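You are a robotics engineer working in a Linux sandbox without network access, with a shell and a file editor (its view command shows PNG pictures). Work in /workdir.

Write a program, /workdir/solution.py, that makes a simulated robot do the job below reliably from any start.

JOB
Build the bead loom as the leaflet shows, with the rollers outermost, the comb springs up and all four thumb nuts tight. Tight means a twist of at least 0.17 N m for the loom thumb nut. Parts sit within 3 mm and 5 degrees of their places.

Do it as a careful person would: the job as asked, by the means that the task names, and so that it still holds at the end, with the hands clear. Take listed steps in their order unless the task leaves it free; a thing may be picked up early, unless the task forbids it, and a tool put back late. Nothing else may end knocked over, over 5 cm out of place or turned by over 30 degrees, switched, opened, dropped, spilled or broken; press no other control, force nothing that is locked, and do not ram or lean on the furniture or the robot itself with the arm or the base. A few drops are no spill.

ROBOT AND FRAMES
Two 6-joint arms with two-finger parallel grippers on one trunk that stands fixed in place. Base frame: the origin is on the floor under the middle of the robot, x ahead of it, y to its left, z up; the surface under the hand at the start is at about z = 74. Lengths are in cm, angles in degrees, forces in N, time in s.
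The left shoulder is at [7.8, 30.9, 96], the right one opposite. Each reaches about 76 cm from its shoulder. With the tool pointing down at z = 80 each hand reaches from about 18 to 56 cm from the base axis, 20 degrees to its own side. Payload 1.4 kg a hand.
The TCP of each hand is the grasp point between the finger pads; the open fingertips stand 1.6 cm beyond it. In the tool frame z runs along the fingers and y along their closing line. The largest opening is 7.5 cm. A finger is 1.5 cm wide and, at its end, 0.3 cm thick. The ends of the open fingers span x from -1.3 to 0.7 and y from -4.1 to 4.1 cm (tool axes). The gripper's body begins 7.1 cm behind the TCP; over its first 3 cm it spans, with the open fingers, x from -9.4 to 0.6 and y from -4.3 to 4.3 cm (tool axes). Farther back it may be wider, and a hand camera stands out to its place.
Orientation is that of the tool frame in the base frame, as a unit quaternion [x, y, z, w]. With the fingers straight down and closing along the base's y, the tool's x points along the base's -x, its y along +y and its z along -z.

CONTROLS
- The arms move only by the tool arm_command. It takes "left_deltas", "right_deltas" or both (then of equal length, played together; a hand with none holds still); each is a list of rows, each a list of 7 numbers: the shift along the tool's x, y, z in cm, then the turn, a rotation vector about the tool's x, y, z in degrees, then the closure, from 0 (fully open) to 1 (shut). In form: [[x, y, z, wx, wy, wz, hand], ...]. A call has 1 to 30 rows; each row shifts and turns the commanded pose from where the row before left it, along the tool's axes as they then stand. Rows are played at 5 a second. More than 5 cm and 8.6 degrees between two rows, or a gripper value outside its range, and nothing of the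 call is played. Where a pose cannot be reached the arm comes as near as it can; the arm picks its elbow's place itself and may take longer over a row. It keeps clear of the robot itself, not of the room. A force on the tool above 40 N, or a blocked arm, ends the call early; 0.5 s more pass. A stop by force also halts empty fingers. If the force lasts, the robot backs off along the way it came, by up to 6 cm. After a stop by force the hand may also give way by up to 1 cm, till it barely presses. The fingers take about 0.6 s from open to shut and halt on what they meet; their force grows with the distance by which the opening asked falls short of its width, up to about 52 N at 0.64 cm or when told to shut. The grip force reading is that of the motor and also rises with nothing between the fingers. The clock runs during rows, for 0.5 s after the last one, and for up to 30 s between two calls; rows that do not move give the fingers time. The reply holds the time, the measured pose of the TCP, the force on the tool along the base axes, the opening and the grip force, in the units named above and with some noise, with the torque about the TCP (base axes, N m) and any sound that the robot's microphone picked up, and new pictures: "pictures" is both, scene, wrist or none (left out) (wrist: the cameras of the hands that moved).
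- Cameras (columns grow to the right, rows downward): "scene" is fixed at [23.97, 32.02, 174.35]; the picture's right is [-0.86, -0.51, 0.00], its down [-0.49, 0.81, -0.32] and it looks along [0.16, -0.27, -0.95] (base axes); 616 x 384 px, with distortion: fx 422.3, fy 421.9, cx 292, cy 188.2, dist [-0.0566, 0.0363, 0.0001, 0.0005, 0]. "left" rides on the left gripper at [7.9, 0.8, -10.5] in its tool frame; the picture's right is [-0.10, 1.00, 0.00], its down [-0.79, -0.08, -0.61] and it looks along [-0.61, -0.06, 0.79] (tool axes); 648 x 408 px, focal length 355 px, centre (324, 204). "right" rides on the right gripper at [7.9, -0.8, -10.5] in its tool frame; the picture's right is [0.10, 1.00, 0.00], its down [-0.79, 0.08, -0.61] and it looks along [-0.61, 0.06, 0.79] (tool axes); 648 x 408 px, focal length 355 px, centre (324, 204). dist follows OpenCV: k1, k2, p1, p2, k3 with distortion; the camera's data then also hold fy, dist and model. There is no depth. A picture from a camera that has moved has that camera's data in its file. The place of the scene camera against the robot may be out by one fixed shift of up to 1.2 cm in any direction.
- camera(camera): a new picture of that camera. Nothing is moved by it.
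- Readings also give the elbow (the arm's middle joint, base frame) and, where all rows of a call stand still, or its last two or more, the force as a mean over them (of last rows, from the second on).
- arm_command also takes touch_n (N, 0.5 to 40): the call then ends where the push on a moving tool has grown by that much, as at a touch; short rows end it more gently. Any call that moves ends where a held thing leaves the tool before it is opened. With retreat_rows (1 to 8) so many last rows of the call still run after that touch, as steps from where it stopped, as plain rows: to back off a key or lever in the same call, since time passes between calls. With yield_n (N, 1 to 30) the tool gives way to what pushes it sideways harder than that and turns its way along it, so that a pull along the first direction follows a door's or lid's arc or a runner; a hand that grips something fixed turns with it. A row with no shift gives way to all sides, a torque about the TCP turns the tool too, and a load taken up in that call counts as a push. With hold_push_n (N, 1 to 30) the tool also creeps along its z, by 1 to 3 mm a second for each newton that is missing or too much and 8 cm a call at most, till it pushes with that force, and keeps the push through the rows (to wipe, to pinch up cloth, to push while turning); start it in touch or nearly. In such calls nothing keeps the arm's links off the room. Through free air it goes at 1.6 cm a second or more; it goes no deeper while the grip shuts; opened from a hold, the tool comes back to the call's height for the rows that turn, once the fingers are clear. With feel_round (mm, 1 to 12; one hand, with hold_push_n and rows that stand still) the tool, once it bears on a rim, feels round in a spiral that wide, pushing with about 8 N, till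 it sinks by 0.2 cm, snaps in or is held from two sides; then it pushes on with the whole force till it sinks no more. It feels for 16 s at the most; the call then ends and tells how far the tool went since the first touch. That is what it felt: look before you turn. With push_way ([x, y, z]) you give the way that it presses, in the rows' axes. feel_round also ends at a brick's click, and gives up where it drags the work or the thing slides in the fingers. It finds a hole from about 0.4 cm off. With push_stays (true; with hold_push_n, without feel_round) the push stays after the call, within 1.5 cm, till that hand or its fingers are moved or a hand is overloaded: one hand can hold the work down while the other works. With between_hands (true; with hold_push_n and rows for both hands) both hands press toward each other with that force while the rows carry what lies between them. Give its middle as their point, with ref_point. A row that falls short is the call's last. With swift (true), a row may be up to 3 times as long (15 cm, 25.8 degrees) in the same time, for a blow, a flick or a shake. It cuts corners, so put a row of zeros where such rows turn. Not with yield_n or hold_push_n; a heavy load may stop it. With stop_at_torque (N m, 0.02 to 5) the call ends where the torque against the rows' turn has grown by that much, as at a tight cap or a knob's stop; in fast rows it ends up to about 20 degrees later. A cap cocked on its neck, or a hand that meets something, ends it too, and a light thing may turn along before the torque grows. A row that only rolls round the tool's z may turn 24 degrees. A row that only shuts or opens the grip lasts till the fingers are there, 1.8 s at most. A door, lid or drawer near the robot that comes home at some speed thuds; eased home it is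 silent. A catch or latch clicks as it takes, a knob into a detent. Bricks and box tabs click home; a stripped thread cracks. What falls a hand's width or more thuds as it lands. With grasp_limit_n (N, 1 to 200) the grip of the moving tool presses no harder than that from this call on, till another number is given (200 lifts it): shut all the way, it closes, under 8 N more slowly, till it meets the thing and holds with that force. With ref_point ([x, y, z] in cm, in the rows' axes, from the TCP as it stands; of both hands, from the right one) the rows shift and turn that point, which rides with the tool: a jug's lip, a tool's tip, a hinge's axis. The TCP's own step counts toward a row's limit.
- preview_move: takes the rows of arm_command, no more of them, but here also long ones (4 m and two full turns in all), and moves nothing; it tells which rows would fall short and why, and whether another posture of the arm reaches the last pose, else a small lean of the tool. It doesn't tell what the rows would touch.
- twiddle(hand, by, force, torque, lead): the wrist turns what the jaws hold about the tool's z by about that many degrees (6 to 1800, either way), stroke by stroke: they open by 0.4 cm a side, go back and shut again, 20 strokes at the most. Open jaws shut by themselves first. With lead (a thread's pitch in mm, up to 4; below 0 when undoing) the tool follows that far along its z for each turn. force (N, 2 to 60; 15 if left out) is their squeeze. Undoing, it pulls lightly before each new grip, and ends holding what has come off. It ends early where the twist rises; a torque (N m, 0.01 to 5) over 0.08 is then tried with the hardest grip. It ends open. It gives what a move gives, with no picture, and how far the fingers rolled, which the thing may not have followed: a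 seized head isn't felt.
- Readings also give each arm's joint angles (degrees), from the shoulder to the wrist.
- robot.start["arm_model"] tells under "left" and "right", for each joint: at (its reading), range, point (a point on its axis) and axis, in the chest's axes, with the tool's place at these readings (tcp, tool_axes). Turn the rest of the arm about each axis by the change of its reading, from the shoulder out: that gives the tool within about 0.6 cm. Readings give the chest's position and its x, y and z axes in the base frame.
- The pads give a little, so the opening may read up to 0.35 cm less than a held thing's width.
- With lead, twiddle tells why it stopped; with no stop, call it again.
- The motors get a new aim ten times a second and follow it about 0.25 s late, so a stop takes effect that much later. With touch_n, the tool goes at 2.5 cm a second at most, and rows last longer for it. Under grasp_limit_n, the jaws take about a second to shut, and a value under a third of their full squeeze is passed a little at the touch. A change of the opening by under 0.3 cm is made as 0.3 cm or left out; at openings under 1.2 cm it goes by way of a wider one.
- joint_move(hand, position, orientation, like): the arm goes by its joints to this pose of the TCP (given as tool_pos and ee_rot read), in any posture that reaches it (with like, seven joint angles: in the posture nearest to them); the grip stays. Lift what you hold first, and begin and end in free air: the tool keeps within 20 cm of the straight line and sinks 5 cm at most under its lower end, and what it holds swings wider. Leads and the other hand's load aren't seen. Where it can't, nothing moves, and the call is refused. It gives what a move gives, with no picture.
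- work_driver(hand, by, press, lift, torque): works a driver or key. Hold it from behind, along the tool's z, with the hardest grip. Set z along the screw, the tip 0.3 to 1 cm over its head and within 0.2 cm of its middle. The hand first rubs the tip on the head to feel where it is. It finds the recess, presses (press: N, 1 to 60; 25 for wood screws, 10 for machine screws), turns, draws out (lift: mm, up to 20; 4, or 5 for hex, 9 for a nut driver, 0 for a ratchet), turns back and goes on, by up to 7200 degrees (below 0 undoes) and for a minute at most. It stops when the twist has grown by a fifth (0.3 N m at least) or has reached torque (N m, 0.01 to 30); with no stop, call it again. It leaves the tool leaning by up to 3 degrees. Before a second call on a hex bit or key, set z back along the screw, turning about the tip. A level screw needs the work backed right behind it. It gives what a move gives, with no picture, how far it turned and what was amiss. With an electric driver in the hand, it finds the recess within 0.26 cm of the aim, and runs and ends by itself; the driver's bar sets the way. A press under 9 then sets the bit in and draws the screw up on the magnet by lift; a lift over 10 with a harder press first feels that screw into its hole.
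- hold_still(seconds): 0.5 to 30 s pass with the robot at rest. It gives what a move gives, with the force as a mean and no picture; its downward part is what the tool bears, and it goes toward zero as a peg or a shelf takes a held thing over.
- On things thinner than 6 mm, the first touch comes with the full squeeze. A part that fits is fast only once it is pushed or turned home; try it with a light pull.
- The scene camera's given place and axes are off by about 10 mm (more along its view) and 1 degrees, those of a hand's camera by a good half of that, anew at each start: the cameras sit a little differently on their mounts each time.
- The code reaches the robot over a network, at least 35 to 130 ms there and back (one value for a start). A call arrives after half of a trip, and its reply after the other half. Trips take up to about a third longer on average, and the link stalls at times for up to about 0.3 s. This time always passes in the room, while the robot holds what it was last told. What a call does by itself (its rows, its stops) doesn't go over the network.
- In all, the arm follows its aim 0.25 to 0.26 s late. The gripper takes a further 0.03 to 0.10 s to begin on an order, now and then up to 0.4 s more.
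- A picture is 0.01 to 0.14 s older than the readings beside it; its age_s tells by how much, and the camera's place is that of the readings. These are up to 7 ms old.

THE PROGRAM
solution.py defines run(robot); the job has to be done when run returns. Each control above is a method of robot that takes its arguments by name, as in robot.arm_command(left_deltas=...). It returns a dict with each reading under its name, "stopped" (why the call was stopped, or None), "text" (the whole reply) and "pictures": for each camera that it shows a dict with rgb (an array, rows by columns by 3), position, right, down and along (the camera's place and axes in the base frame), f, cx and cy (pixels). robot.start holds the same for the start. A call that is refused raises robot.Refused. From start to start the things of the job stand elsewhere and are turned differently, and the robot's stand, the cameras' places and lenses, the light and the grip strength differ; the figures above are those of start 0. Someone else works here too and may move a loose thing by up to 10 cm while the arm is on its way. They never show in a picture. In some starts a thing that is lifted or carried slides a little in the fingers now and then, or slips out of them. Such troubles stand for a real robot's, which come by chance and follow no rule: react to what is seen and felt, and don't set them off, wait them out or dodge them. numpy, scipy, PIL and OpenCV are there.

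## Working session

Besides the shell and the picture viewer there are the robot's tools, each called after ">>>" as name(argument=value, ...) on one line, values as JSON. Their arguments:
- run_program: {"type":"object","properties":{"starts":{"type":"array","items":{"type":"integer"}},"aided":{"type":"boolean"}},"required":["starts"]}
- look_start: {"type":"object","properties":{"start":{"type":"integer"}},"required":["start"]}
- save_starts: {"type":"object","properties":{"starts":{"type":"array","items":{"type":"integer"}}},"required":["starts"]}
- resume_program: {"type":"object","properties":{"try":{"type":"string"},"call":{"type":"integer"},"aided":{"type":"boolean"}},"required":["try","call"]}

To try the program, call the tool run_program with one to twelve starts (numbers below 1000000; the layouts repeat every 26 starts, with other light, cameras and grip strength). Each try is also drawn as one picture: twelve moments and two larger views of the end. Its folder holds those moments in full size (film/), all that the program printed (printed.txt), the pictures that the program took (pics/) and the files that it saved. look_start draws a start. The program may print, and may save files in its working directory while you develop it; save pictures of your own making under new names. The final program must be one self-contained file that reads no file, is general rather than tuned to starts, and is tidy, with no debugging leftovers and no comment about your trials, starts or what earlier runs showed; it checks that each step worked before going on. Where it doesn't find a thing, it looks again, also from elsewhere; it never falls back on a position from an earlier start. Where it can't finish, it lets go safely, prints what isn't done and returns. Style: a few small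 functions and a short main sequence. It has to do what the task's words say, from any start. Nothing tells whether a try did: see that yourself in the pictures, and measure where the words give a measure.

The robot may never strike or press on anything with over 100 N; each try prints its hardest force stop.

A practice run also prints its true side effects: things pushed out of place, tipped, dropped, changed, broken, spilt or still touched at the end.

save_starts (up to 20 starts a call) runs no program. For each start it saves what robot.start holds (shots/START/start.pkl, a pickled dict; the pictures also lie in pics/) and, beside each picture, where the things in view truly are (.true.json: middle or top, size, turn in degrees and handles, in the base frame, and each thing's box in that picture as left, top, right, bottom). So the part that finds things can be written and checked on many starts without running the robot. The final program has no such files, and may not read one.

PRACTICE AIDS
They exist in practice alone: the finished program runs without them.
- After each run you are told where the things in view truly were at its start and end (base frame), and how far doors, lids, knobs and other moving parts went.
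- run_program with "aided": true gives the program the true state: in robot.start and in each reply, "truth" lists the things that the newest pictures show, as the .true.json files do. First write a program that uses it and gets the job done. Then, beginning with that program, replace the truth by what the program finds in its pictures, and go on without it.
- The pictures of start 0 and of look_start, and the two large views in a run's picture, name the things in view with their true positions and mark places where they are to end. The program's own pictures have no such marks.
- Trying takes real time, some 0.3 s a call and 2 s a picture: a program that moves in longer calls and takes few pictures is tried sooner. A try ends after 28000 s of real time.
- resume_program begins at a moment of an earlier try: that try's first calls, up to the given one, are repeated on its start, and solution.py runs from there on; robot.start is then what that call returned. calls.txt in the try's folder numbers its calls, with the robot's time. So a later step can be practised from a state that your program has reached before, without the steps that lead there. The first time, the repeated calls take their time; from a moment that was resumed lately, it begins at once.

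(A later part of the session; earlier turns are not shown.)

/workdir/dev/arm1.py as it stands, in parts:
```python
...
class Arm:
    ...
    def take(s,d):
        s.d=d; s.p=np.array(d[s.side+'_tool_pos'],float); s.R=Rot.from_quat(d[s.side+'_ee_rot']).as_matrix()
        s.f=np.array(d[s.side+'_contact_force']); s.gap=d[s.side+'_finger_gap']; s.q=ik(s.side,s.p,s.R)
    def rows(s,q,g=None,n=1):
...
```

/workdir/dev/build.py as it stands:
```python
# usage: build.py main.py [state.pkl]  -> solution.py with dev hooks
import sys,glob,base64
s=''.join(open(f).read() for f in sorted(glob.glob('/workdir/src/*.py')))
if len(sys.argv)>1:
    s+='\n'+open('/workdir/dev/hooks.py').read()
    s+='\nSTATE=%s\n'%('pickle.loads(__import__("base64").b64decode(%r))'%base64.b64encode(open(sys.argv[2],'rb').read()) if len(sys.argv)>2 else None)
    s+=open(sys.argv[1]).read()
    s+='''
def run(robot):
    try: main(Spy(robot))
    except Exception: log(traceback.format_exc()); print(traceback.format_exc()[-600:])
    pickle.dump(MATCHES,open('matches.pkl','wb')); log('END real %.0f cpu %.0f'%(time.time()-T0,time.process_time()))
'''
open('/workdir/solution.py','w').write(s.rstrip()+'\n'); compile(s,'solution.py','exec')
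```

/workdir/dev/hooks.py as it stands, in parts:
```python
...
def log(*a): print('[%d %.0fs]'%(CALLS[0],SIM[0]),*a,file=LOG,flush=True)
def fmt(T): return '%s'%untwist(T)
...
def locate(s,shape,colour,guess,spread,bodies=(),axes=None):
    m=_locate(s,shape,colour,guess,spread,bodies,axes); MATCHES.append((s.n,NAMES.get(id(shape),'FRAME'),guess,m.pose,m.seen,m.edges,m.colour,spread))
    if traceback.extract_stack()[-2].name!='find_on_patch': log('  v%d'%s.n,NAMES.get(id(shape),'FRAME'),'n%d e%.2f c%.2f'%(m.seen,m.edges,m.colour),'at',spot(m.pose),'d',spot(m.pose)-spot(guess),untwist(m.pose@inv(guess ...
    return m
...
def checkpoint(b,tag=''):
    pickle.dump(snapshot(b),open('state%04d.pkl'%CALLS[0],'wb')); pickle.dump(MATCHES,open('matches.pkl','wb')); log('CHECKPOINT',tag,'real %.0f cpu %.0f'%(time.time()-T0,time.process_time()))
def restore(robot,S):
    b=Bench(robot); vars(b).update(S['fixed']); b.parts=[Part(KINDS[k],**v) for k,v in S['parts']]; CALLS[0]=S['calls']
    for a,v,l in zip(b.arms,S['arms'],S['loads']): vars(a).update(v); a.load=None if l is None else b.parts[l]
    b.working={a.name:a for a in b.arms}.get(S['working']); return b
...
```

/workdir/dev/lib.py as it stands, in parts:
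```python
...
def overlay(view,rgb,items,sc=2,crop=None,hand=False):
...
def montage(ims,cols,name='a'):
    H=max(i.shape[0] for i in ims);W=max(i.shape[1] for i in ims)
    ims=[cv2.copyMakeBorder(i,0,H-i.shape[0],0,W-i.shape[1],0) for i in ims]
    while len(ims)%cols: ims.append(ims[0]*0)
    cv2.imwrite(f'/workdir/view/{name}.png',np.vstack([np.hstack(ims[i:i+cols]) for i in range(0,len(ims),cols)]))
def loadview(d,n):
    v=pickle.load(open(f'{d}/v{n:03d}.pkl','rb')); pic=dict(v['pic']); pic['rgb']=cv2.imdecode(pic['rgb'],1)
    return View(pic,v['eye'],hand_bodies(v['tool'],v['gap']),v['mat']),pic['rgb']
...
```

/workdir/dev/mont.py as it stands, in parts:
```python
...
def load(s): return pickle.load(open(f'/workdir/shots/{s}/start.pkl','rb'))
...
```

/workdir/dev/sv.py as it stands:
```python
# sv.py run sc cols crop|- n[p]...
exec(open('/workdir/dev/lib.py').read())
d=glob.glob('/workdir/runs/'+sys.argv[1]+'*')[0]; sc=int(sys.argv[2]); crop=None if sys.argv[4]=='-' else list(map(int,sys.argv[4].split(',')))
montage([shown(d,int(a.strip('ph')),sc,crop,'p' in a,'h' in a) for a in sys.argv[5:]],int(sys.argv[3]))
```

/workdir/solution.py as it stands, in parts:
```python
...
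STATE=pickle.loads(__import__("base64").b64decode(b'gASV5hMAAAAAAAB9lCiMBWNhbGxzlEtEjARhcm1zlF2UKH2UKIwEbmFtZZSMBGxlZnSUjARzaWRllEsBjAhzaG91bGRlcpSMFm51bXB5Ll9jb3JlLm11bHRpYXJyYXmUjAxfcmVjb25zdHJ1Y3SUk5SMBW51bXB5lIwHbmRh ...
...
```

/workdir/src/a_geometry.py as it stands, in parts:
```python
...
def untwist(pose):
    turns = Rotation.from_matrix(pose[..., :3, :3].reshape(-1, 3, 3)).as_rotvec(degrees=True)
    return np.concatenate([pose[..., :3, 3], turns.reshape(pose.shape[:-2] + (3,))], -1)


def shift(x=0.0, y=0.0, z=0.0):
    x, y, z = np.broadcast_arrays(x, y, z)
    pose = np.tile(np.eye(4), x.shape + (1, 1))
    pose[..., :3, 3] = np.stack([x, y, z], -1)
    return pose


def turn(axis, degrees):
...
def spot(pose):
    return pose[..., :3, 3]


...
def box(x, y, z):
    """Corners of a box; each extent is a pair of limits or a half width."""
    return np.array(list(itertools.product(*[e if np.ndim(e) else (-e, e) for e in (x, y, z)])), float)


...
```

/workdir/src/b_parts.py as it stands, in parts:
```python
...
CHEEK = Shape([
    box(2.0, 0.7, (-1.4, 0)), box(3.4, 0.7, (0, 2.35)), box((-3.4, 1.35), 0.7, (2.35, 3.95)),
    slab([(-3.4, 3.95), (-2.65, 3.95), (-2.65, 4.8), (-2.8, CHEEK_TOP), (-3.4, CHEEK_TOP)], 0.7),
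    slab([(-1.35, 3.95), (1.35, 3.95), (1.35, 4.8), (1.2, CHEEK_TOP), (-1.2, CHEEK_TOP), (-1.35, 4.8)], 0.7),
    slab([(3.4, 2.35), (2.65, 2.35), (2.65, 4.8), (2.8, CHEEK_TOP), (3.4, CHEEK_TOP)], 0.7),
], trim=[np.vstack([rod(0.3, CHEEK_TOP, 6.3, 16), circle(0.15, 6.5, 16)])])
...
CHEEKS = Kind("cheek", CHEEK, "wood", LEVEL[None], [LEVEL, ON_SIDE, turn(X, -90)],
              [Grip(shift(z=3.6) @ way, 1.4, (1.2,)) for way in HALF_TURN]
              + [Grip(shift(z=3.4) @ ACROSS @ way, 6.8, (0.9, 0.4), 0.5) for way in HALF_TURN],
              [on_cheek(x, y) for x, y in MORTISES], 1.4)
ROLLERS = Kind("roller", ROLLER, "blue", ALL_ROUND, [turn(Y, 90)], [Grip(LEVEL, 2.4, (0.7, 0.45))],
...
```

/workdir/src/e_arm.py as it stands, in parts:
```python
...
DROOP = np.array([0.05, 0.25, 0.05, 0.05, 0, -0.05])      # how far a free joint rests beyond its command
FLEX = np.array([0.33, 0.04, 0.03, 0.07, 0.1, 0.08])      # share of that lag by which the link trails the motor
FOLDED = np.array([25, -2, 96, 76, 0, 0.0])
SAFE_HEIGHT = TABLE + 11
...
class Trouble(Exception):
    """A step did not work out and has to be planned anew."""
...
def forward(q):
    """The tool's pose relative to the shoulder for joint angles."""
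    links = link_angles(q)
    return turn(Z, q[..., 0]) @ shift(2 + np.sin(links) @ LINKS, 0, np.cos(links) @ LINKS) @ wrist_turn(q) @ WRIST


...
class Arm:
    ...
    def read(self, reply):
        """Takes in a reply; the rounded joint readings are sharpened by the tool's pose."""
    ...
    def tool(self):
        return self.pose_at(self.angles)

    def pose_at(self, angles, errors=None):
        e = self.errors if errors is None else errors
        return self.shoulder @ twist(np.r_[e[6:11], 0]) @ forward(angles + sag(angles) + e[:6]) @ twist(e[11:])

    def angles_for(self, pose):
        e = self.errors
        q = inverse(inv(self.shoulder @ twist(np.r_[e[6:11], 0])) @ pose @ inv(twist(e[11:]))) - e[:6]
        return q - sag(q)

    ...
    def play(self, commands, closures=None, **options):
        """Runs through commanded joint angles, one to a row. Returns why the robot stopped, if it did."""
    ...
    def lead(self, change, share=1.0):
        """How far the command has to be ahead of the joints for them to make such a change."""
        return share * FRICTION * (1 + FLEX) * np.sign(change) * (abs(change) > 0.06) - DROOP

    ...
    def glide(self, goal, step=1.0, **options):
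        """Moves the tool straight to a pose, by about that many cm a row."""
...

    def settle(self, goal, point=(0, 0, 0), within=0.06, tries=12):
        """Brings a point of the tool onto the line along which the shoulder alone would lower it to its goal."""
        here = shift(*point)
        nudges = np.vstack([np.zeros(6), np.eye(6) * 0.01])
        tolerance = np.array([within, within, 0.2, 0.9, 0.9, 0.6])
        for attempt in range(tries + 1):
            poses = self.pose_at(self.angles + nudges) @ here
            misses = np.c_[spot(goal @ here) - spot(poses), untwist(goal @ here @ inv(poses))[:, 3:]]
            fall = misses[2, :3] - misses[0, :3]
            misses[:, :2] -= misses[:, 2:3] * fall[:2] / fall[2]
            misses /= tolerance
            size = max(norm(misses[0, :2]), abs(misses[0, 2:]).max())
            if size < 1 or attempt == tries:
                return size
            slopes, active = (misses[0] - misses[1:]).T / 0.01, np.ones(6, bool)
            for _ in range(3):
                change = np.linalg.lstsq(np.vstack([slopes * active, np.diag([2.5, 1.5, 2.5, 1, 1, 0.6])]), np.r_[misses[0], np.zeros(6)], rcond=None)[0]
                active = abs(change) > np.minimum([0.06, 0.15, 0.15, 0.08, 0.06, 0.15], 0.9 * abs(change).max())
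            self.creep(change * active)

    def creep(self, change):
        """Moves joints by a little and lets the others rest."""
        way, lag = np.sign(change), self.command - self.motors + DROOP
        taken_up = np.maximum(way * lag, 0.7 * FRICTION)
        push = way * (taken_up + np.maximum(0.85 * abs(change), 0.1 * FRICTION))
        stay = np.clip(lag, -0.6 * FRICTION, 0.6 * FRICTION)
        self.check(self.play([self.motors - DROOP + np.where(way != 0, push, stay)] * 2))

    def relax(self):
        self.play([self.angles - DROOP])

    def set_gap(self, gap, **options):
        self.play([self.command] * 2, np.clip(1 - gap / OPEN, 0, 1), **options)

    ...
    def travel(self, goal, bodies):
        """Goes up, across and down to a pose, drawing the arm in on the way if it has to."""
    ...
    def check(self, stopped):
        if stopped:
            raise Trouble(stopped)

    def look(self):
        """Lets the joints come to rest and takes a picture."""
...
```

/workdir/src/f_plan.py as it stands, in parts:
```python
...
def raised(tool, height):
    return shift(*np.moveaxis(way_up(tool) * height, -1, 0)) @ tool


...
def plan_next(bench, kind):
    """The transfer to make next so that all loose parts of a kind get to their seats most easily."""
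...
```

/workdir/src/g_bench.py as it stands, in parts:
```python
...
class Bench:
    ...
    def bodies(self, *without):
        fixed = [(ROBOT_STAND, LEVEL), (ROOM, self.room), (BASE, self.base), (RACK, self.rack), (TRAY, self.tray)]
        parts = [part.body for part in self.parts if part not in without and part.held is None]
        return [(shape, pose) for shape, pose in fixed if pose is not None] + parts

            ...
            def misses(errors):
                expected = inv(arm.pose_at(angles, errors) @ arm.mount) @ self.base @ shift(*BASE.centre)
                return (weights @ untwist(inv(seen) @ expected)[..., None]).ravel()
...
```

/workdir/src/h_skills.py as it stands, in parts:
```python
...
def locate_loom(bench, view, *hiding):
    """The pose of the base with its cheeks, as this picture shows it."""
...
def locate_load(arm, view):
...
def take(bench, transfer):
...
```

View /workdir/view/a.png

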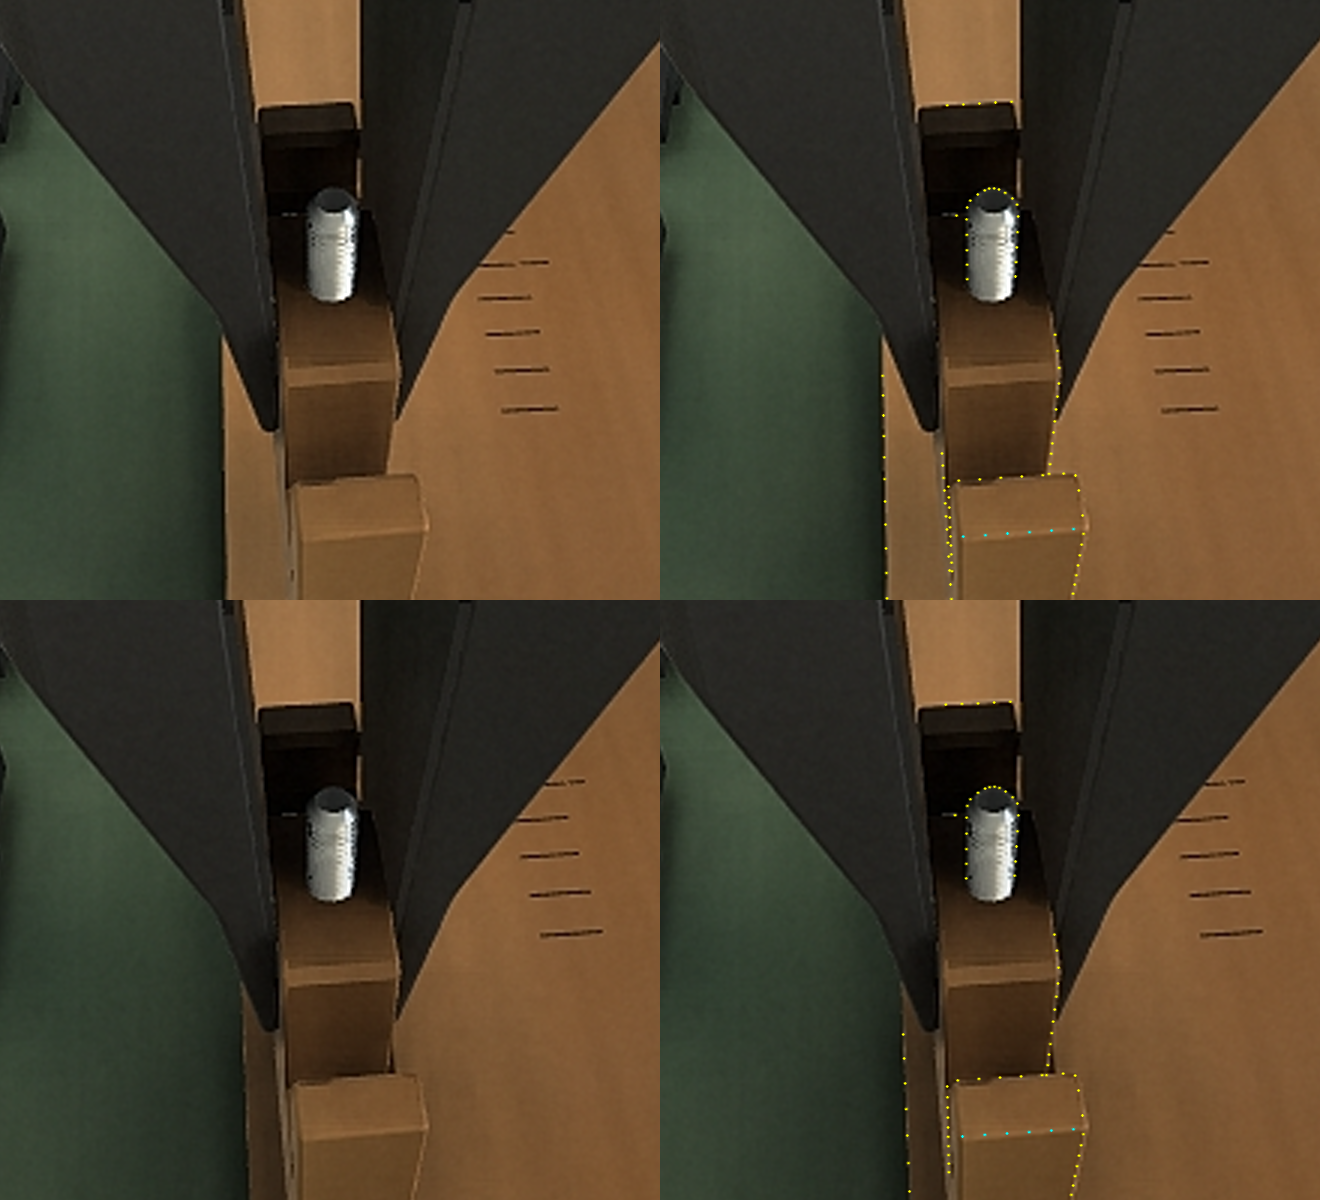

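```bash
cd /workdir; python3 dev/sv.py 011_start13 1 2 - 6p 9p 7p 13p
```

```text
(no output)
```

View /workdir/view/a.png

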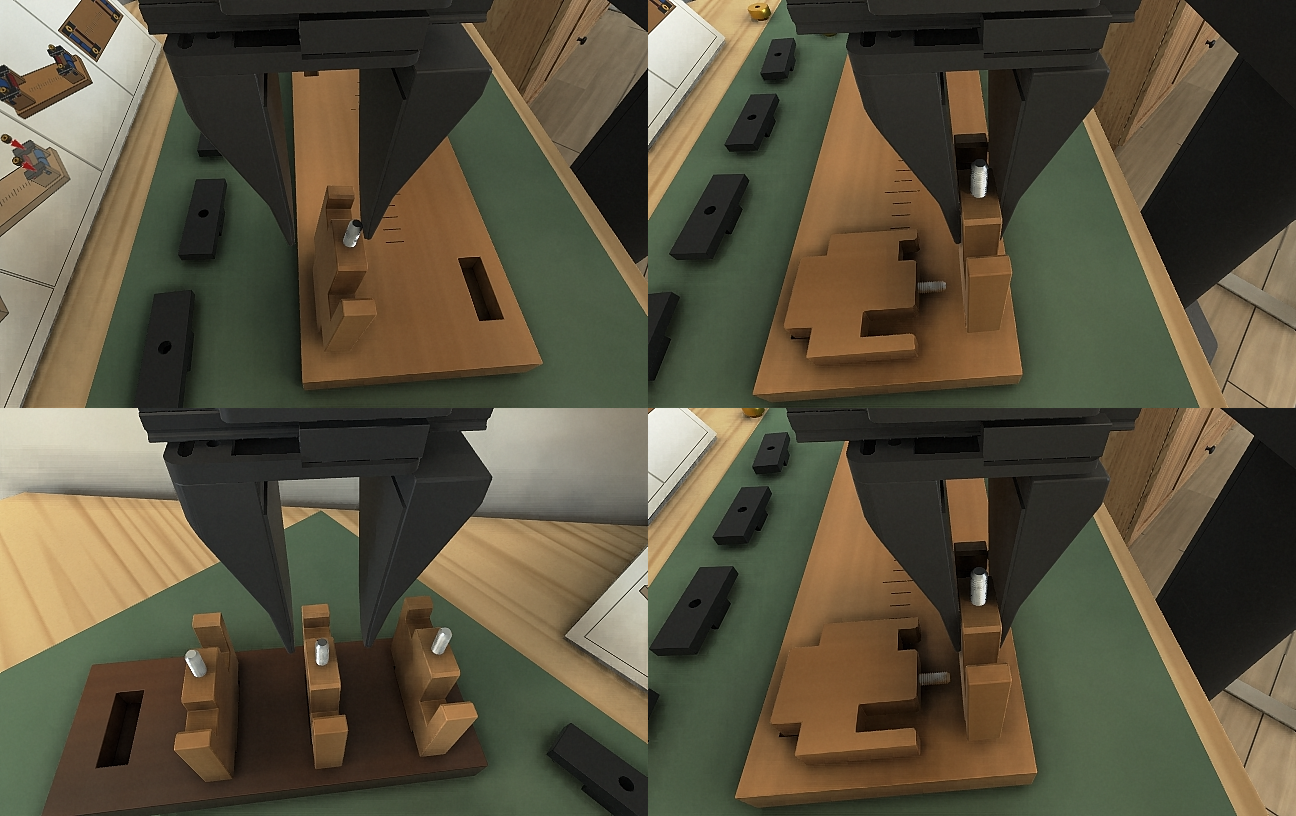

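```bash
cd /workdir; cat > /tmp/t.py <<'E'
exec(open('/workdir/dev/lib.py').read())
d='runs/011_start13'; M=pickle.load(open(d+'/matches.pkl','rb')); ims=[]
for n in (9,13):
    view,rgb=loadview(d,n); base=[m[3] for m in M if m[0]==n and m[1]=='FRAME'][0]; held=[m[3] for m in M if m[0]==n and m[1]=='CHEEK'][0]
    best=None
    for x in (3.5,4.5,5,5.5):
      for R in (turn(Y,-90)@turn(Z,90),):
        g=base@shift(x-1.4,12.5,2.9)@R
        m=view.locate(CHEEK,'wood',g,(.4,.4,.1,1,1,3),[(CHEEK,held)])
        if best is None or m.edges>best.edges: best=m
    print(best.edges,untwist(inv(base)@best.pose))
    cr=[110,250,220,370] if n==9 else [100,230,210,350]
    ims+=[overlay(view,rgb,[],5,cr),overlay(view,rgb,[(CHEEK,best.pose)],5,cr)]
montage(ims,2)
E
python3 /tmp/t.py
```

```text
0.8128654970760234 [  3.69  12.54   2.89 -68.7  -69.8   69.63]
0.8 [  3.66  12.55   2.89 -68.8  -70.09  69.3 ]
```

View /workdir/view/a.png

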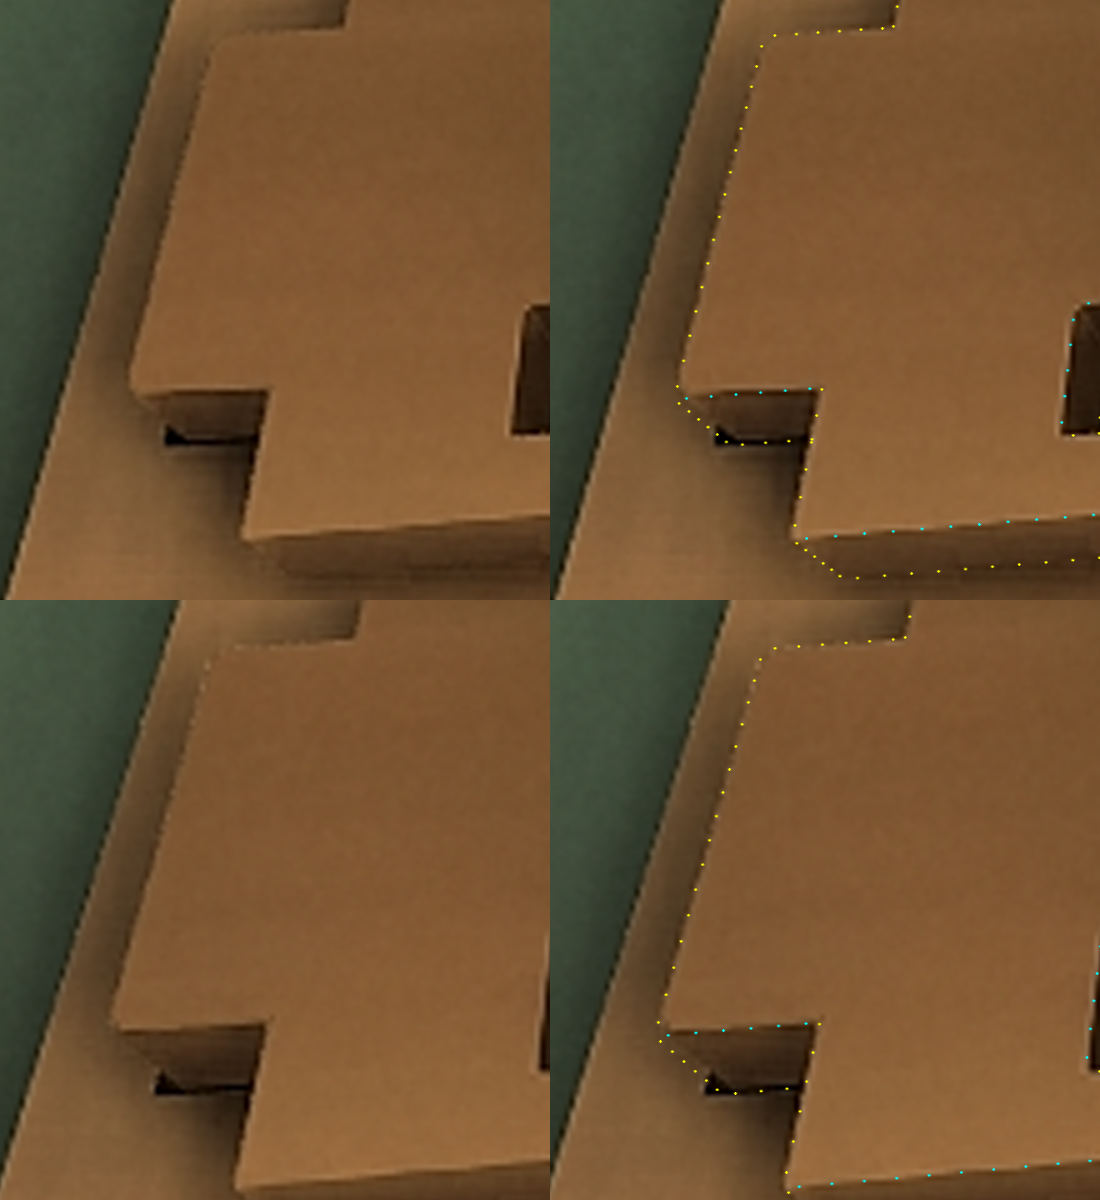

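```bash
cd /workdir; cat > /tmp/t.py <<'E'
exec(open('/workdir/dev/lib.py').read())
R=pickle.load(open('runs/011_start13/rec.pkl','rb'))
rows=[]
for tag,n,c,q,f,t in R:
    if not tag.startswith('down'): continue
    T=forward(q+np.vstack([np.zeros(6),np.eye(6)*.01]))
    J=np.c_[(spot(T[1:])-spot(T[0]))/100,np.radians(untwist(T[1:]@inv(T[0]))[:,3:])]/np.radians(.01)
    tau=-J@np.r_[f,t]; rows.append(np.r_[c-q,tau]); print(tag,c-q,tau)
rows=np.array(rows)
for j in range(6):
    m=abs(rows[:,7])>1.5
    print(j,np.polyfit(np.radians(rows[m,j]),rows[m,6+j],1))
E
python3 /tmp/t.py | tail -22
```

```text
down 1.6 [-0.07  1.11  0.95 -1.08  0.09  0.1 ] [-0.11  0.3   0.25  0.01 -0.1  -0.01]
down 1.3 [-0.05  1.18  1.02 -1.16  0.11  0.1 ] [-0.34  0.37  0.12 -0.14 -0.19 -0.01]
down 1.0 [-0.06  1.52  1.27 -1.74  0.11  0.1 ] [ 0.07  1.98  1.4  -0.01 -0.24  0.05]
down 0.7 [-0.06  1.86  1.48 -2.24  0.05  0.1 ] [ 0.43  2.79  1.49 -0.38 -0.17 -0.06]
down 0.4 [-0.06  2.2   1.71 -2.81 -0.02  0.1 ] [ 0.3   2.78  1.76 -0.16 -0.26 -0.03]
down 0.1 [-0.06  2.54  1.9  -3.33 -0.1   0.1 ] [ 0.53  3.1   1.71 -0.42 -0.28 -0.01]
down -0.2 [-0.08  2.9   2.13 -3.87 -0.13  0.11] [ 0.38  3.2   1.74 -0.42 -0.25 -0.06]
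down -0.5 [-0.05  3.28  2.26 -4.35 -0.23  0.1 ] [ 0.56  4.31  2.23 -0.7  -0.29 -0.09]
down -0.8 [ 0.03  3.64  2.43 -4.84 -0.34  0.12] [ 0.74  4.81  2.45 -0.78 -0.25 -0.06]
down -1.1 [ 0.03  4.01  2.63 -5.39 -0.41  0.13] [ 0.42  5.32  2.53 -0.97 -0.41 -0.1 ]
down -1.4 [ 0.06  4.33  2.81 -5.88 -0.49  0.09] [ 0.52  5.85  2.78 -1.08 -0.36 -0.12]
down -1.7 [ 0.06  4.74  2.91 -6.33 -0.61  0.02] [ 0.67  6.48  3.05 -1.18 -0.27 -0.14]
down -2.0 [ 0.02  5.13  3.08 -6.88 -0.64  0.01] [ 0.69  6.6   3.17 -1.17 -0.24 -0.13]
down -2.3 [ 0.02  5.52  3.23 -7.35 -0.74  0.01] [ 0.55  7.43  3.5  -1.34 -0.39 -0.15]
down -2.6 [ 0.12  5.89  3.36 -7.81 -0.81 -0.08] [ 0.26  8.27  4.05 -1.35 -0.6  -0.12]
down -2.9 [ 0.11  6.22  3.5  -8.27 -0.83 -0.2 ] [ 0.71  8.45  3.97 -1.51 -0.33 -0.15]
0 [71.04  0.44]
1 [88.3  -0.54]
2 [70.31 -0.28]
3 [12.17  0.32]
4 [12.11 -0.23]
5 [16.94 -0.07]
```

```bash
cd /workdir; python3 - <<'E'
p='src/e_arm.py'; s=open(p).read()
s=s.replace("FOLDED = ","STIFFNESS = np.array([80, 80, 80, 10, 10, 10.0])          # N m for each radian of lag\nFOLDED = ",1)
s=s.replace('''    def relax(self):''','''    def sink(self, depth):
        """Lowers the tool by the shoulder alone, while friction holds the other joints."""
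        drop = (self.tool - self.pose_at(self.angles + np.eye(6)[1]))[Z, 3]
        command = self.command.copy()
        command[1] = self.angles[1] + self.lead(np.ones(6), 0.85)[1]
        self.check(self.play([command + np.eye(6)[1] * depth / drop * share for share in (0, 0.5, 1, 1)]))

    def bearing(self, force, point):
        """The lag of the joints that makes a point of the tool press down with that force."""
        heights = spot(self.pose_at(self.angles + np.vstack([np.zeros(6), np.eye(6) * 0.01])) @ shift(*point))[:, Z]
        return np.degrees(force * np.degrees(heights[0] - heights[1:]) / STIFFNESS)

    def press(self, goal, force, point):
        """Takes a short step down to a pose, and bears on with that force."""
        angles = self.angles_for(goal)
        way = self.angles_for(shift(z=-1) @ goal) - angles
        command = angles + self.lead(way, 0.8) + self.bearing(force, point)
        self.check(self.play([(self.command + command) / 2, command, command]))

    def relax(self):''')
s=s.replace('''        self.check(self.play([self.motors - DROOP + np.where(way != 0, push, stay)] * 2))''','''        self.check(self.play([self.motors - DROOP + np.where(way != 0, push, stay)] * 2))''')
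open(p,'w').write(s)
p='src/b_parts.py'; s=open(p).read()
s=s.replace("box(2.0, 0.7, (-1.4, 0))","box(2.0, 0.7, (-1.45, 0))").replace("MORTISES], 1.4)","MORTISES], 1.45)")
open(p,'w').write(s)
E
cat > dev/m2.py <<'E'
def rep(arm,tag,goal=None):
    r=arm.reply; log('  ',tag,'F',np.array(r[arm.name+'_contact_force']),'gap',arm.gap,'lag',arm.command-arm.motors,
      *(() if goal is None else ('off',spot(arm.tool@arm.load.held@FOOT)-spot(goal@FOOT),untwist(arm.tool@arm.load.held@inv(goal))[3:])))
FOOT=shift(z=-1.45)
def put(b,t):
    arm,part,kind=t.arm,t.part,t.part.kind
    seat=inv(b.base)@t.put@inv(t.hold_in_part)
    def sight():
        v=arm.look(); locate_load(arm,v); goal=locate_loom(b,v,part.body)@seat; rep(arm,'look',goal); return goal
    height=lambda: (arm.tool@part.held)[Z,3]-goal[Z,3]
    arm.travel(shift(z=kind.depth+2)@b.base@seat@inv(part.held),b.bodies())
    goal=sight()
    for attempt,off in enumerate([(0,0),(0,0),(0,.1),(0,-.1),(.1,0),(-.1,0)]):
        arm.glide(shift(z=kind.depth+.6)@goal@inv(part.held),0.4); goal=sight()
        foot=spot(part.held@FOOT)
        arm.settle(shift(z=kind.depth)@goal@shift(*off)@inv(part.held),foot,0.04,above=0.35); rep(arm,'settled',goal)
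        arm.sink(height()-kind.depth+0.3); rep(arm,'sunk',goal)
        force=2
        for i in range(20):
            h=height(); now=arm.tool@part.held@FOOT; aim=goal@FOOT; aim[:3,3]=spot(now)-[0,0,.25]
            arm.press(aim@inv(FOOT)@inv(part.held),force,foot); rep(arm,'press %d'%force,goal)
            if height()>h-0.08: force+=4
            if force>(12 if height()>kind.depth-.25 else 22): break
        goal=sight()
        if height()<0.3: break
    else: raise Trouble('not in')
    arm.relax(); arm.set_gap(t.width+1.5); arm.load=part.held=None; part.seat=t.seat; part.pose=b.base@kind.seats[t.seat]
    arm.glide(raised(arm.tool,4)); v=arm.look(); L=locate_loom(b,v)
    m=v.locate(kind.shape,kind.colour,L@seat,(.2,.2,.5,2,2,2),b.bodies(part))
def main(robot):
    b=restore(robot,STATE)
    for i in range(4):
        t=plan_next(b,CHEEKS); log('plan',t.arm.name,t.seat,t.cost,t.width,fmt(t.pick),fmt(t.put)); t.hold_in_part=inv(t.part.pose)@t.pick
        take(b,t); rep(t.arm,'taken'); checkpoint(b); put(b,t); checkpoint(b)
E
python3 - <<'E'
p='/workdir/src/e_arm.py'; s=open(p).read()
s=s.replace("within=0.06, tries=12):","within=0.06, tries=12, above=0.0):")
s=s.replace("            misses /= tolerance\n","            misses[:, 2] += above\n            misses /= tolerance\n")
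s=s.replace("np.array([within, within, 0.2, 0.9, 0.9, 0.6])","np.array([within, within, 0.15, 0.7, 0.7, 0.5])")
open(p,'w').write(s)
E
python3 dev/build.py dev/m2.py runs/010_start13/state0068.pkl
```

```text
(no output)
```

>>> resume_program(try="010_start13", call=68)

```text
start 13: the program ran to its end; ended at 421 s after 211 calls; force stops 0; side effects: loom cheek is still touched; picture: runs/012_start13/film.png
truly, at the start (base frame, cm): loom base middle [43.8, 10.6, 75.1], turned -90.0 degrees; loom cheek middle [39.4, 44.5, 78.5], turned -124.0 degrees; saddle cap middle [57.9, 25.0, 74.7], turned -88.0 degrees; loom cheek middle [43.9, 41.4, 78.5], turned 56.0 degrees; saddle cap middle [57.0, 15.7, 74.7], turned -92.0 degrees; loom cheek middle [48.5, 38.4, 78.5], turned -124.0 degrees; saddle cap middle [57.3, 5.6, 74.7], turned -90.0 degrees; loom cheek middle [53.0, 35.3, 78.5], turned -124.0 degrees; saddle cap middle [57.8, -4.7, 74.7], turned -84.0 degrees; warp roller middle [31.1, -12.0, 75.2], turned 179.0 degrees; comb bar middle [35.9, -34.3, 75.2], turned 165.0 degrees; warp roller middle [59.5, -25.6, 75.2], turned -82.0 degrees; comb bar middle [45.9, -33.9, 75.2], turned 52.0 degrees; loom thumb nut middle [63.3, -16.2, 74.7], turned -138.0 degrees; loom thumb nut middle [49.0, -22.5, 74.7], turned -140.0 degrees; loom thumb nut middle [54.0, -11.5, 74.7], turned -102.0 degrees
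truly, at the end (base frame, cm): loom base middle [43.8, 10.6, 75.1], turned -90.0 degrees; loom cheek middle [48.3, 23.1, 78.7], turned 90.0 degrees; saddle cap middle [57.9, 25.0, 74.7], turned -88.0 degrees; loom cheek middle [41.6, 43.4, 78.6], turned 53.0 degrees; saddle cap middle [57.0, 15.7, 74.7], turned -92.0 degrees; loom cheek middle [39.3, 23.1, 78.7], turned 90.0 degrees; saddle cap middle [57.3, 5.6, 74.7], turned -90.0 degrees; loom cheek middle [44.6, 40.9, 81.1], turned -34.0 degrees; saddle cap middle [57.8, -4.7, 74.7], turned -84.0 degrees; warp roller middle [31.1, -12.0, 75.2], turned 179.0 degrees; comb bar middle [35.9, -34.3, 75.2], turned 165.0 degrees; warp roller middle [59.5, -25.6, 75.2], turned -82.0 degrees; comb bar middle [45.9, -33.9, 75.2], turned 52.0 degrees; loom thumb nut middle [63.3, -16.2, 74.7], turned -138.0 degrees; loom thumb nut middle [49.0, -22.5, 74.7], turned -140.0 degrees; loom thumb nut middle [54.0, -11.5, 74.7], turned -102.0 degrees
Traceback (most recent call last):
  File "solution.py", line 1314, in run
    try: main(Spy(robot))
         ~~~~^^^^^^^^^^^^
  File "solution.py", line 1311, in main
    take(b,t); rep(t.arm,'taken'); checkpoint(b); put(b,t); checkpoint(b)
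    ~~~~^^^^^
  File "solution.py", line 1215, in take
    raise Trouble(f"the {kind.name} is not where it was")
<run_path>.Trouble: the cheek is not where it was
```

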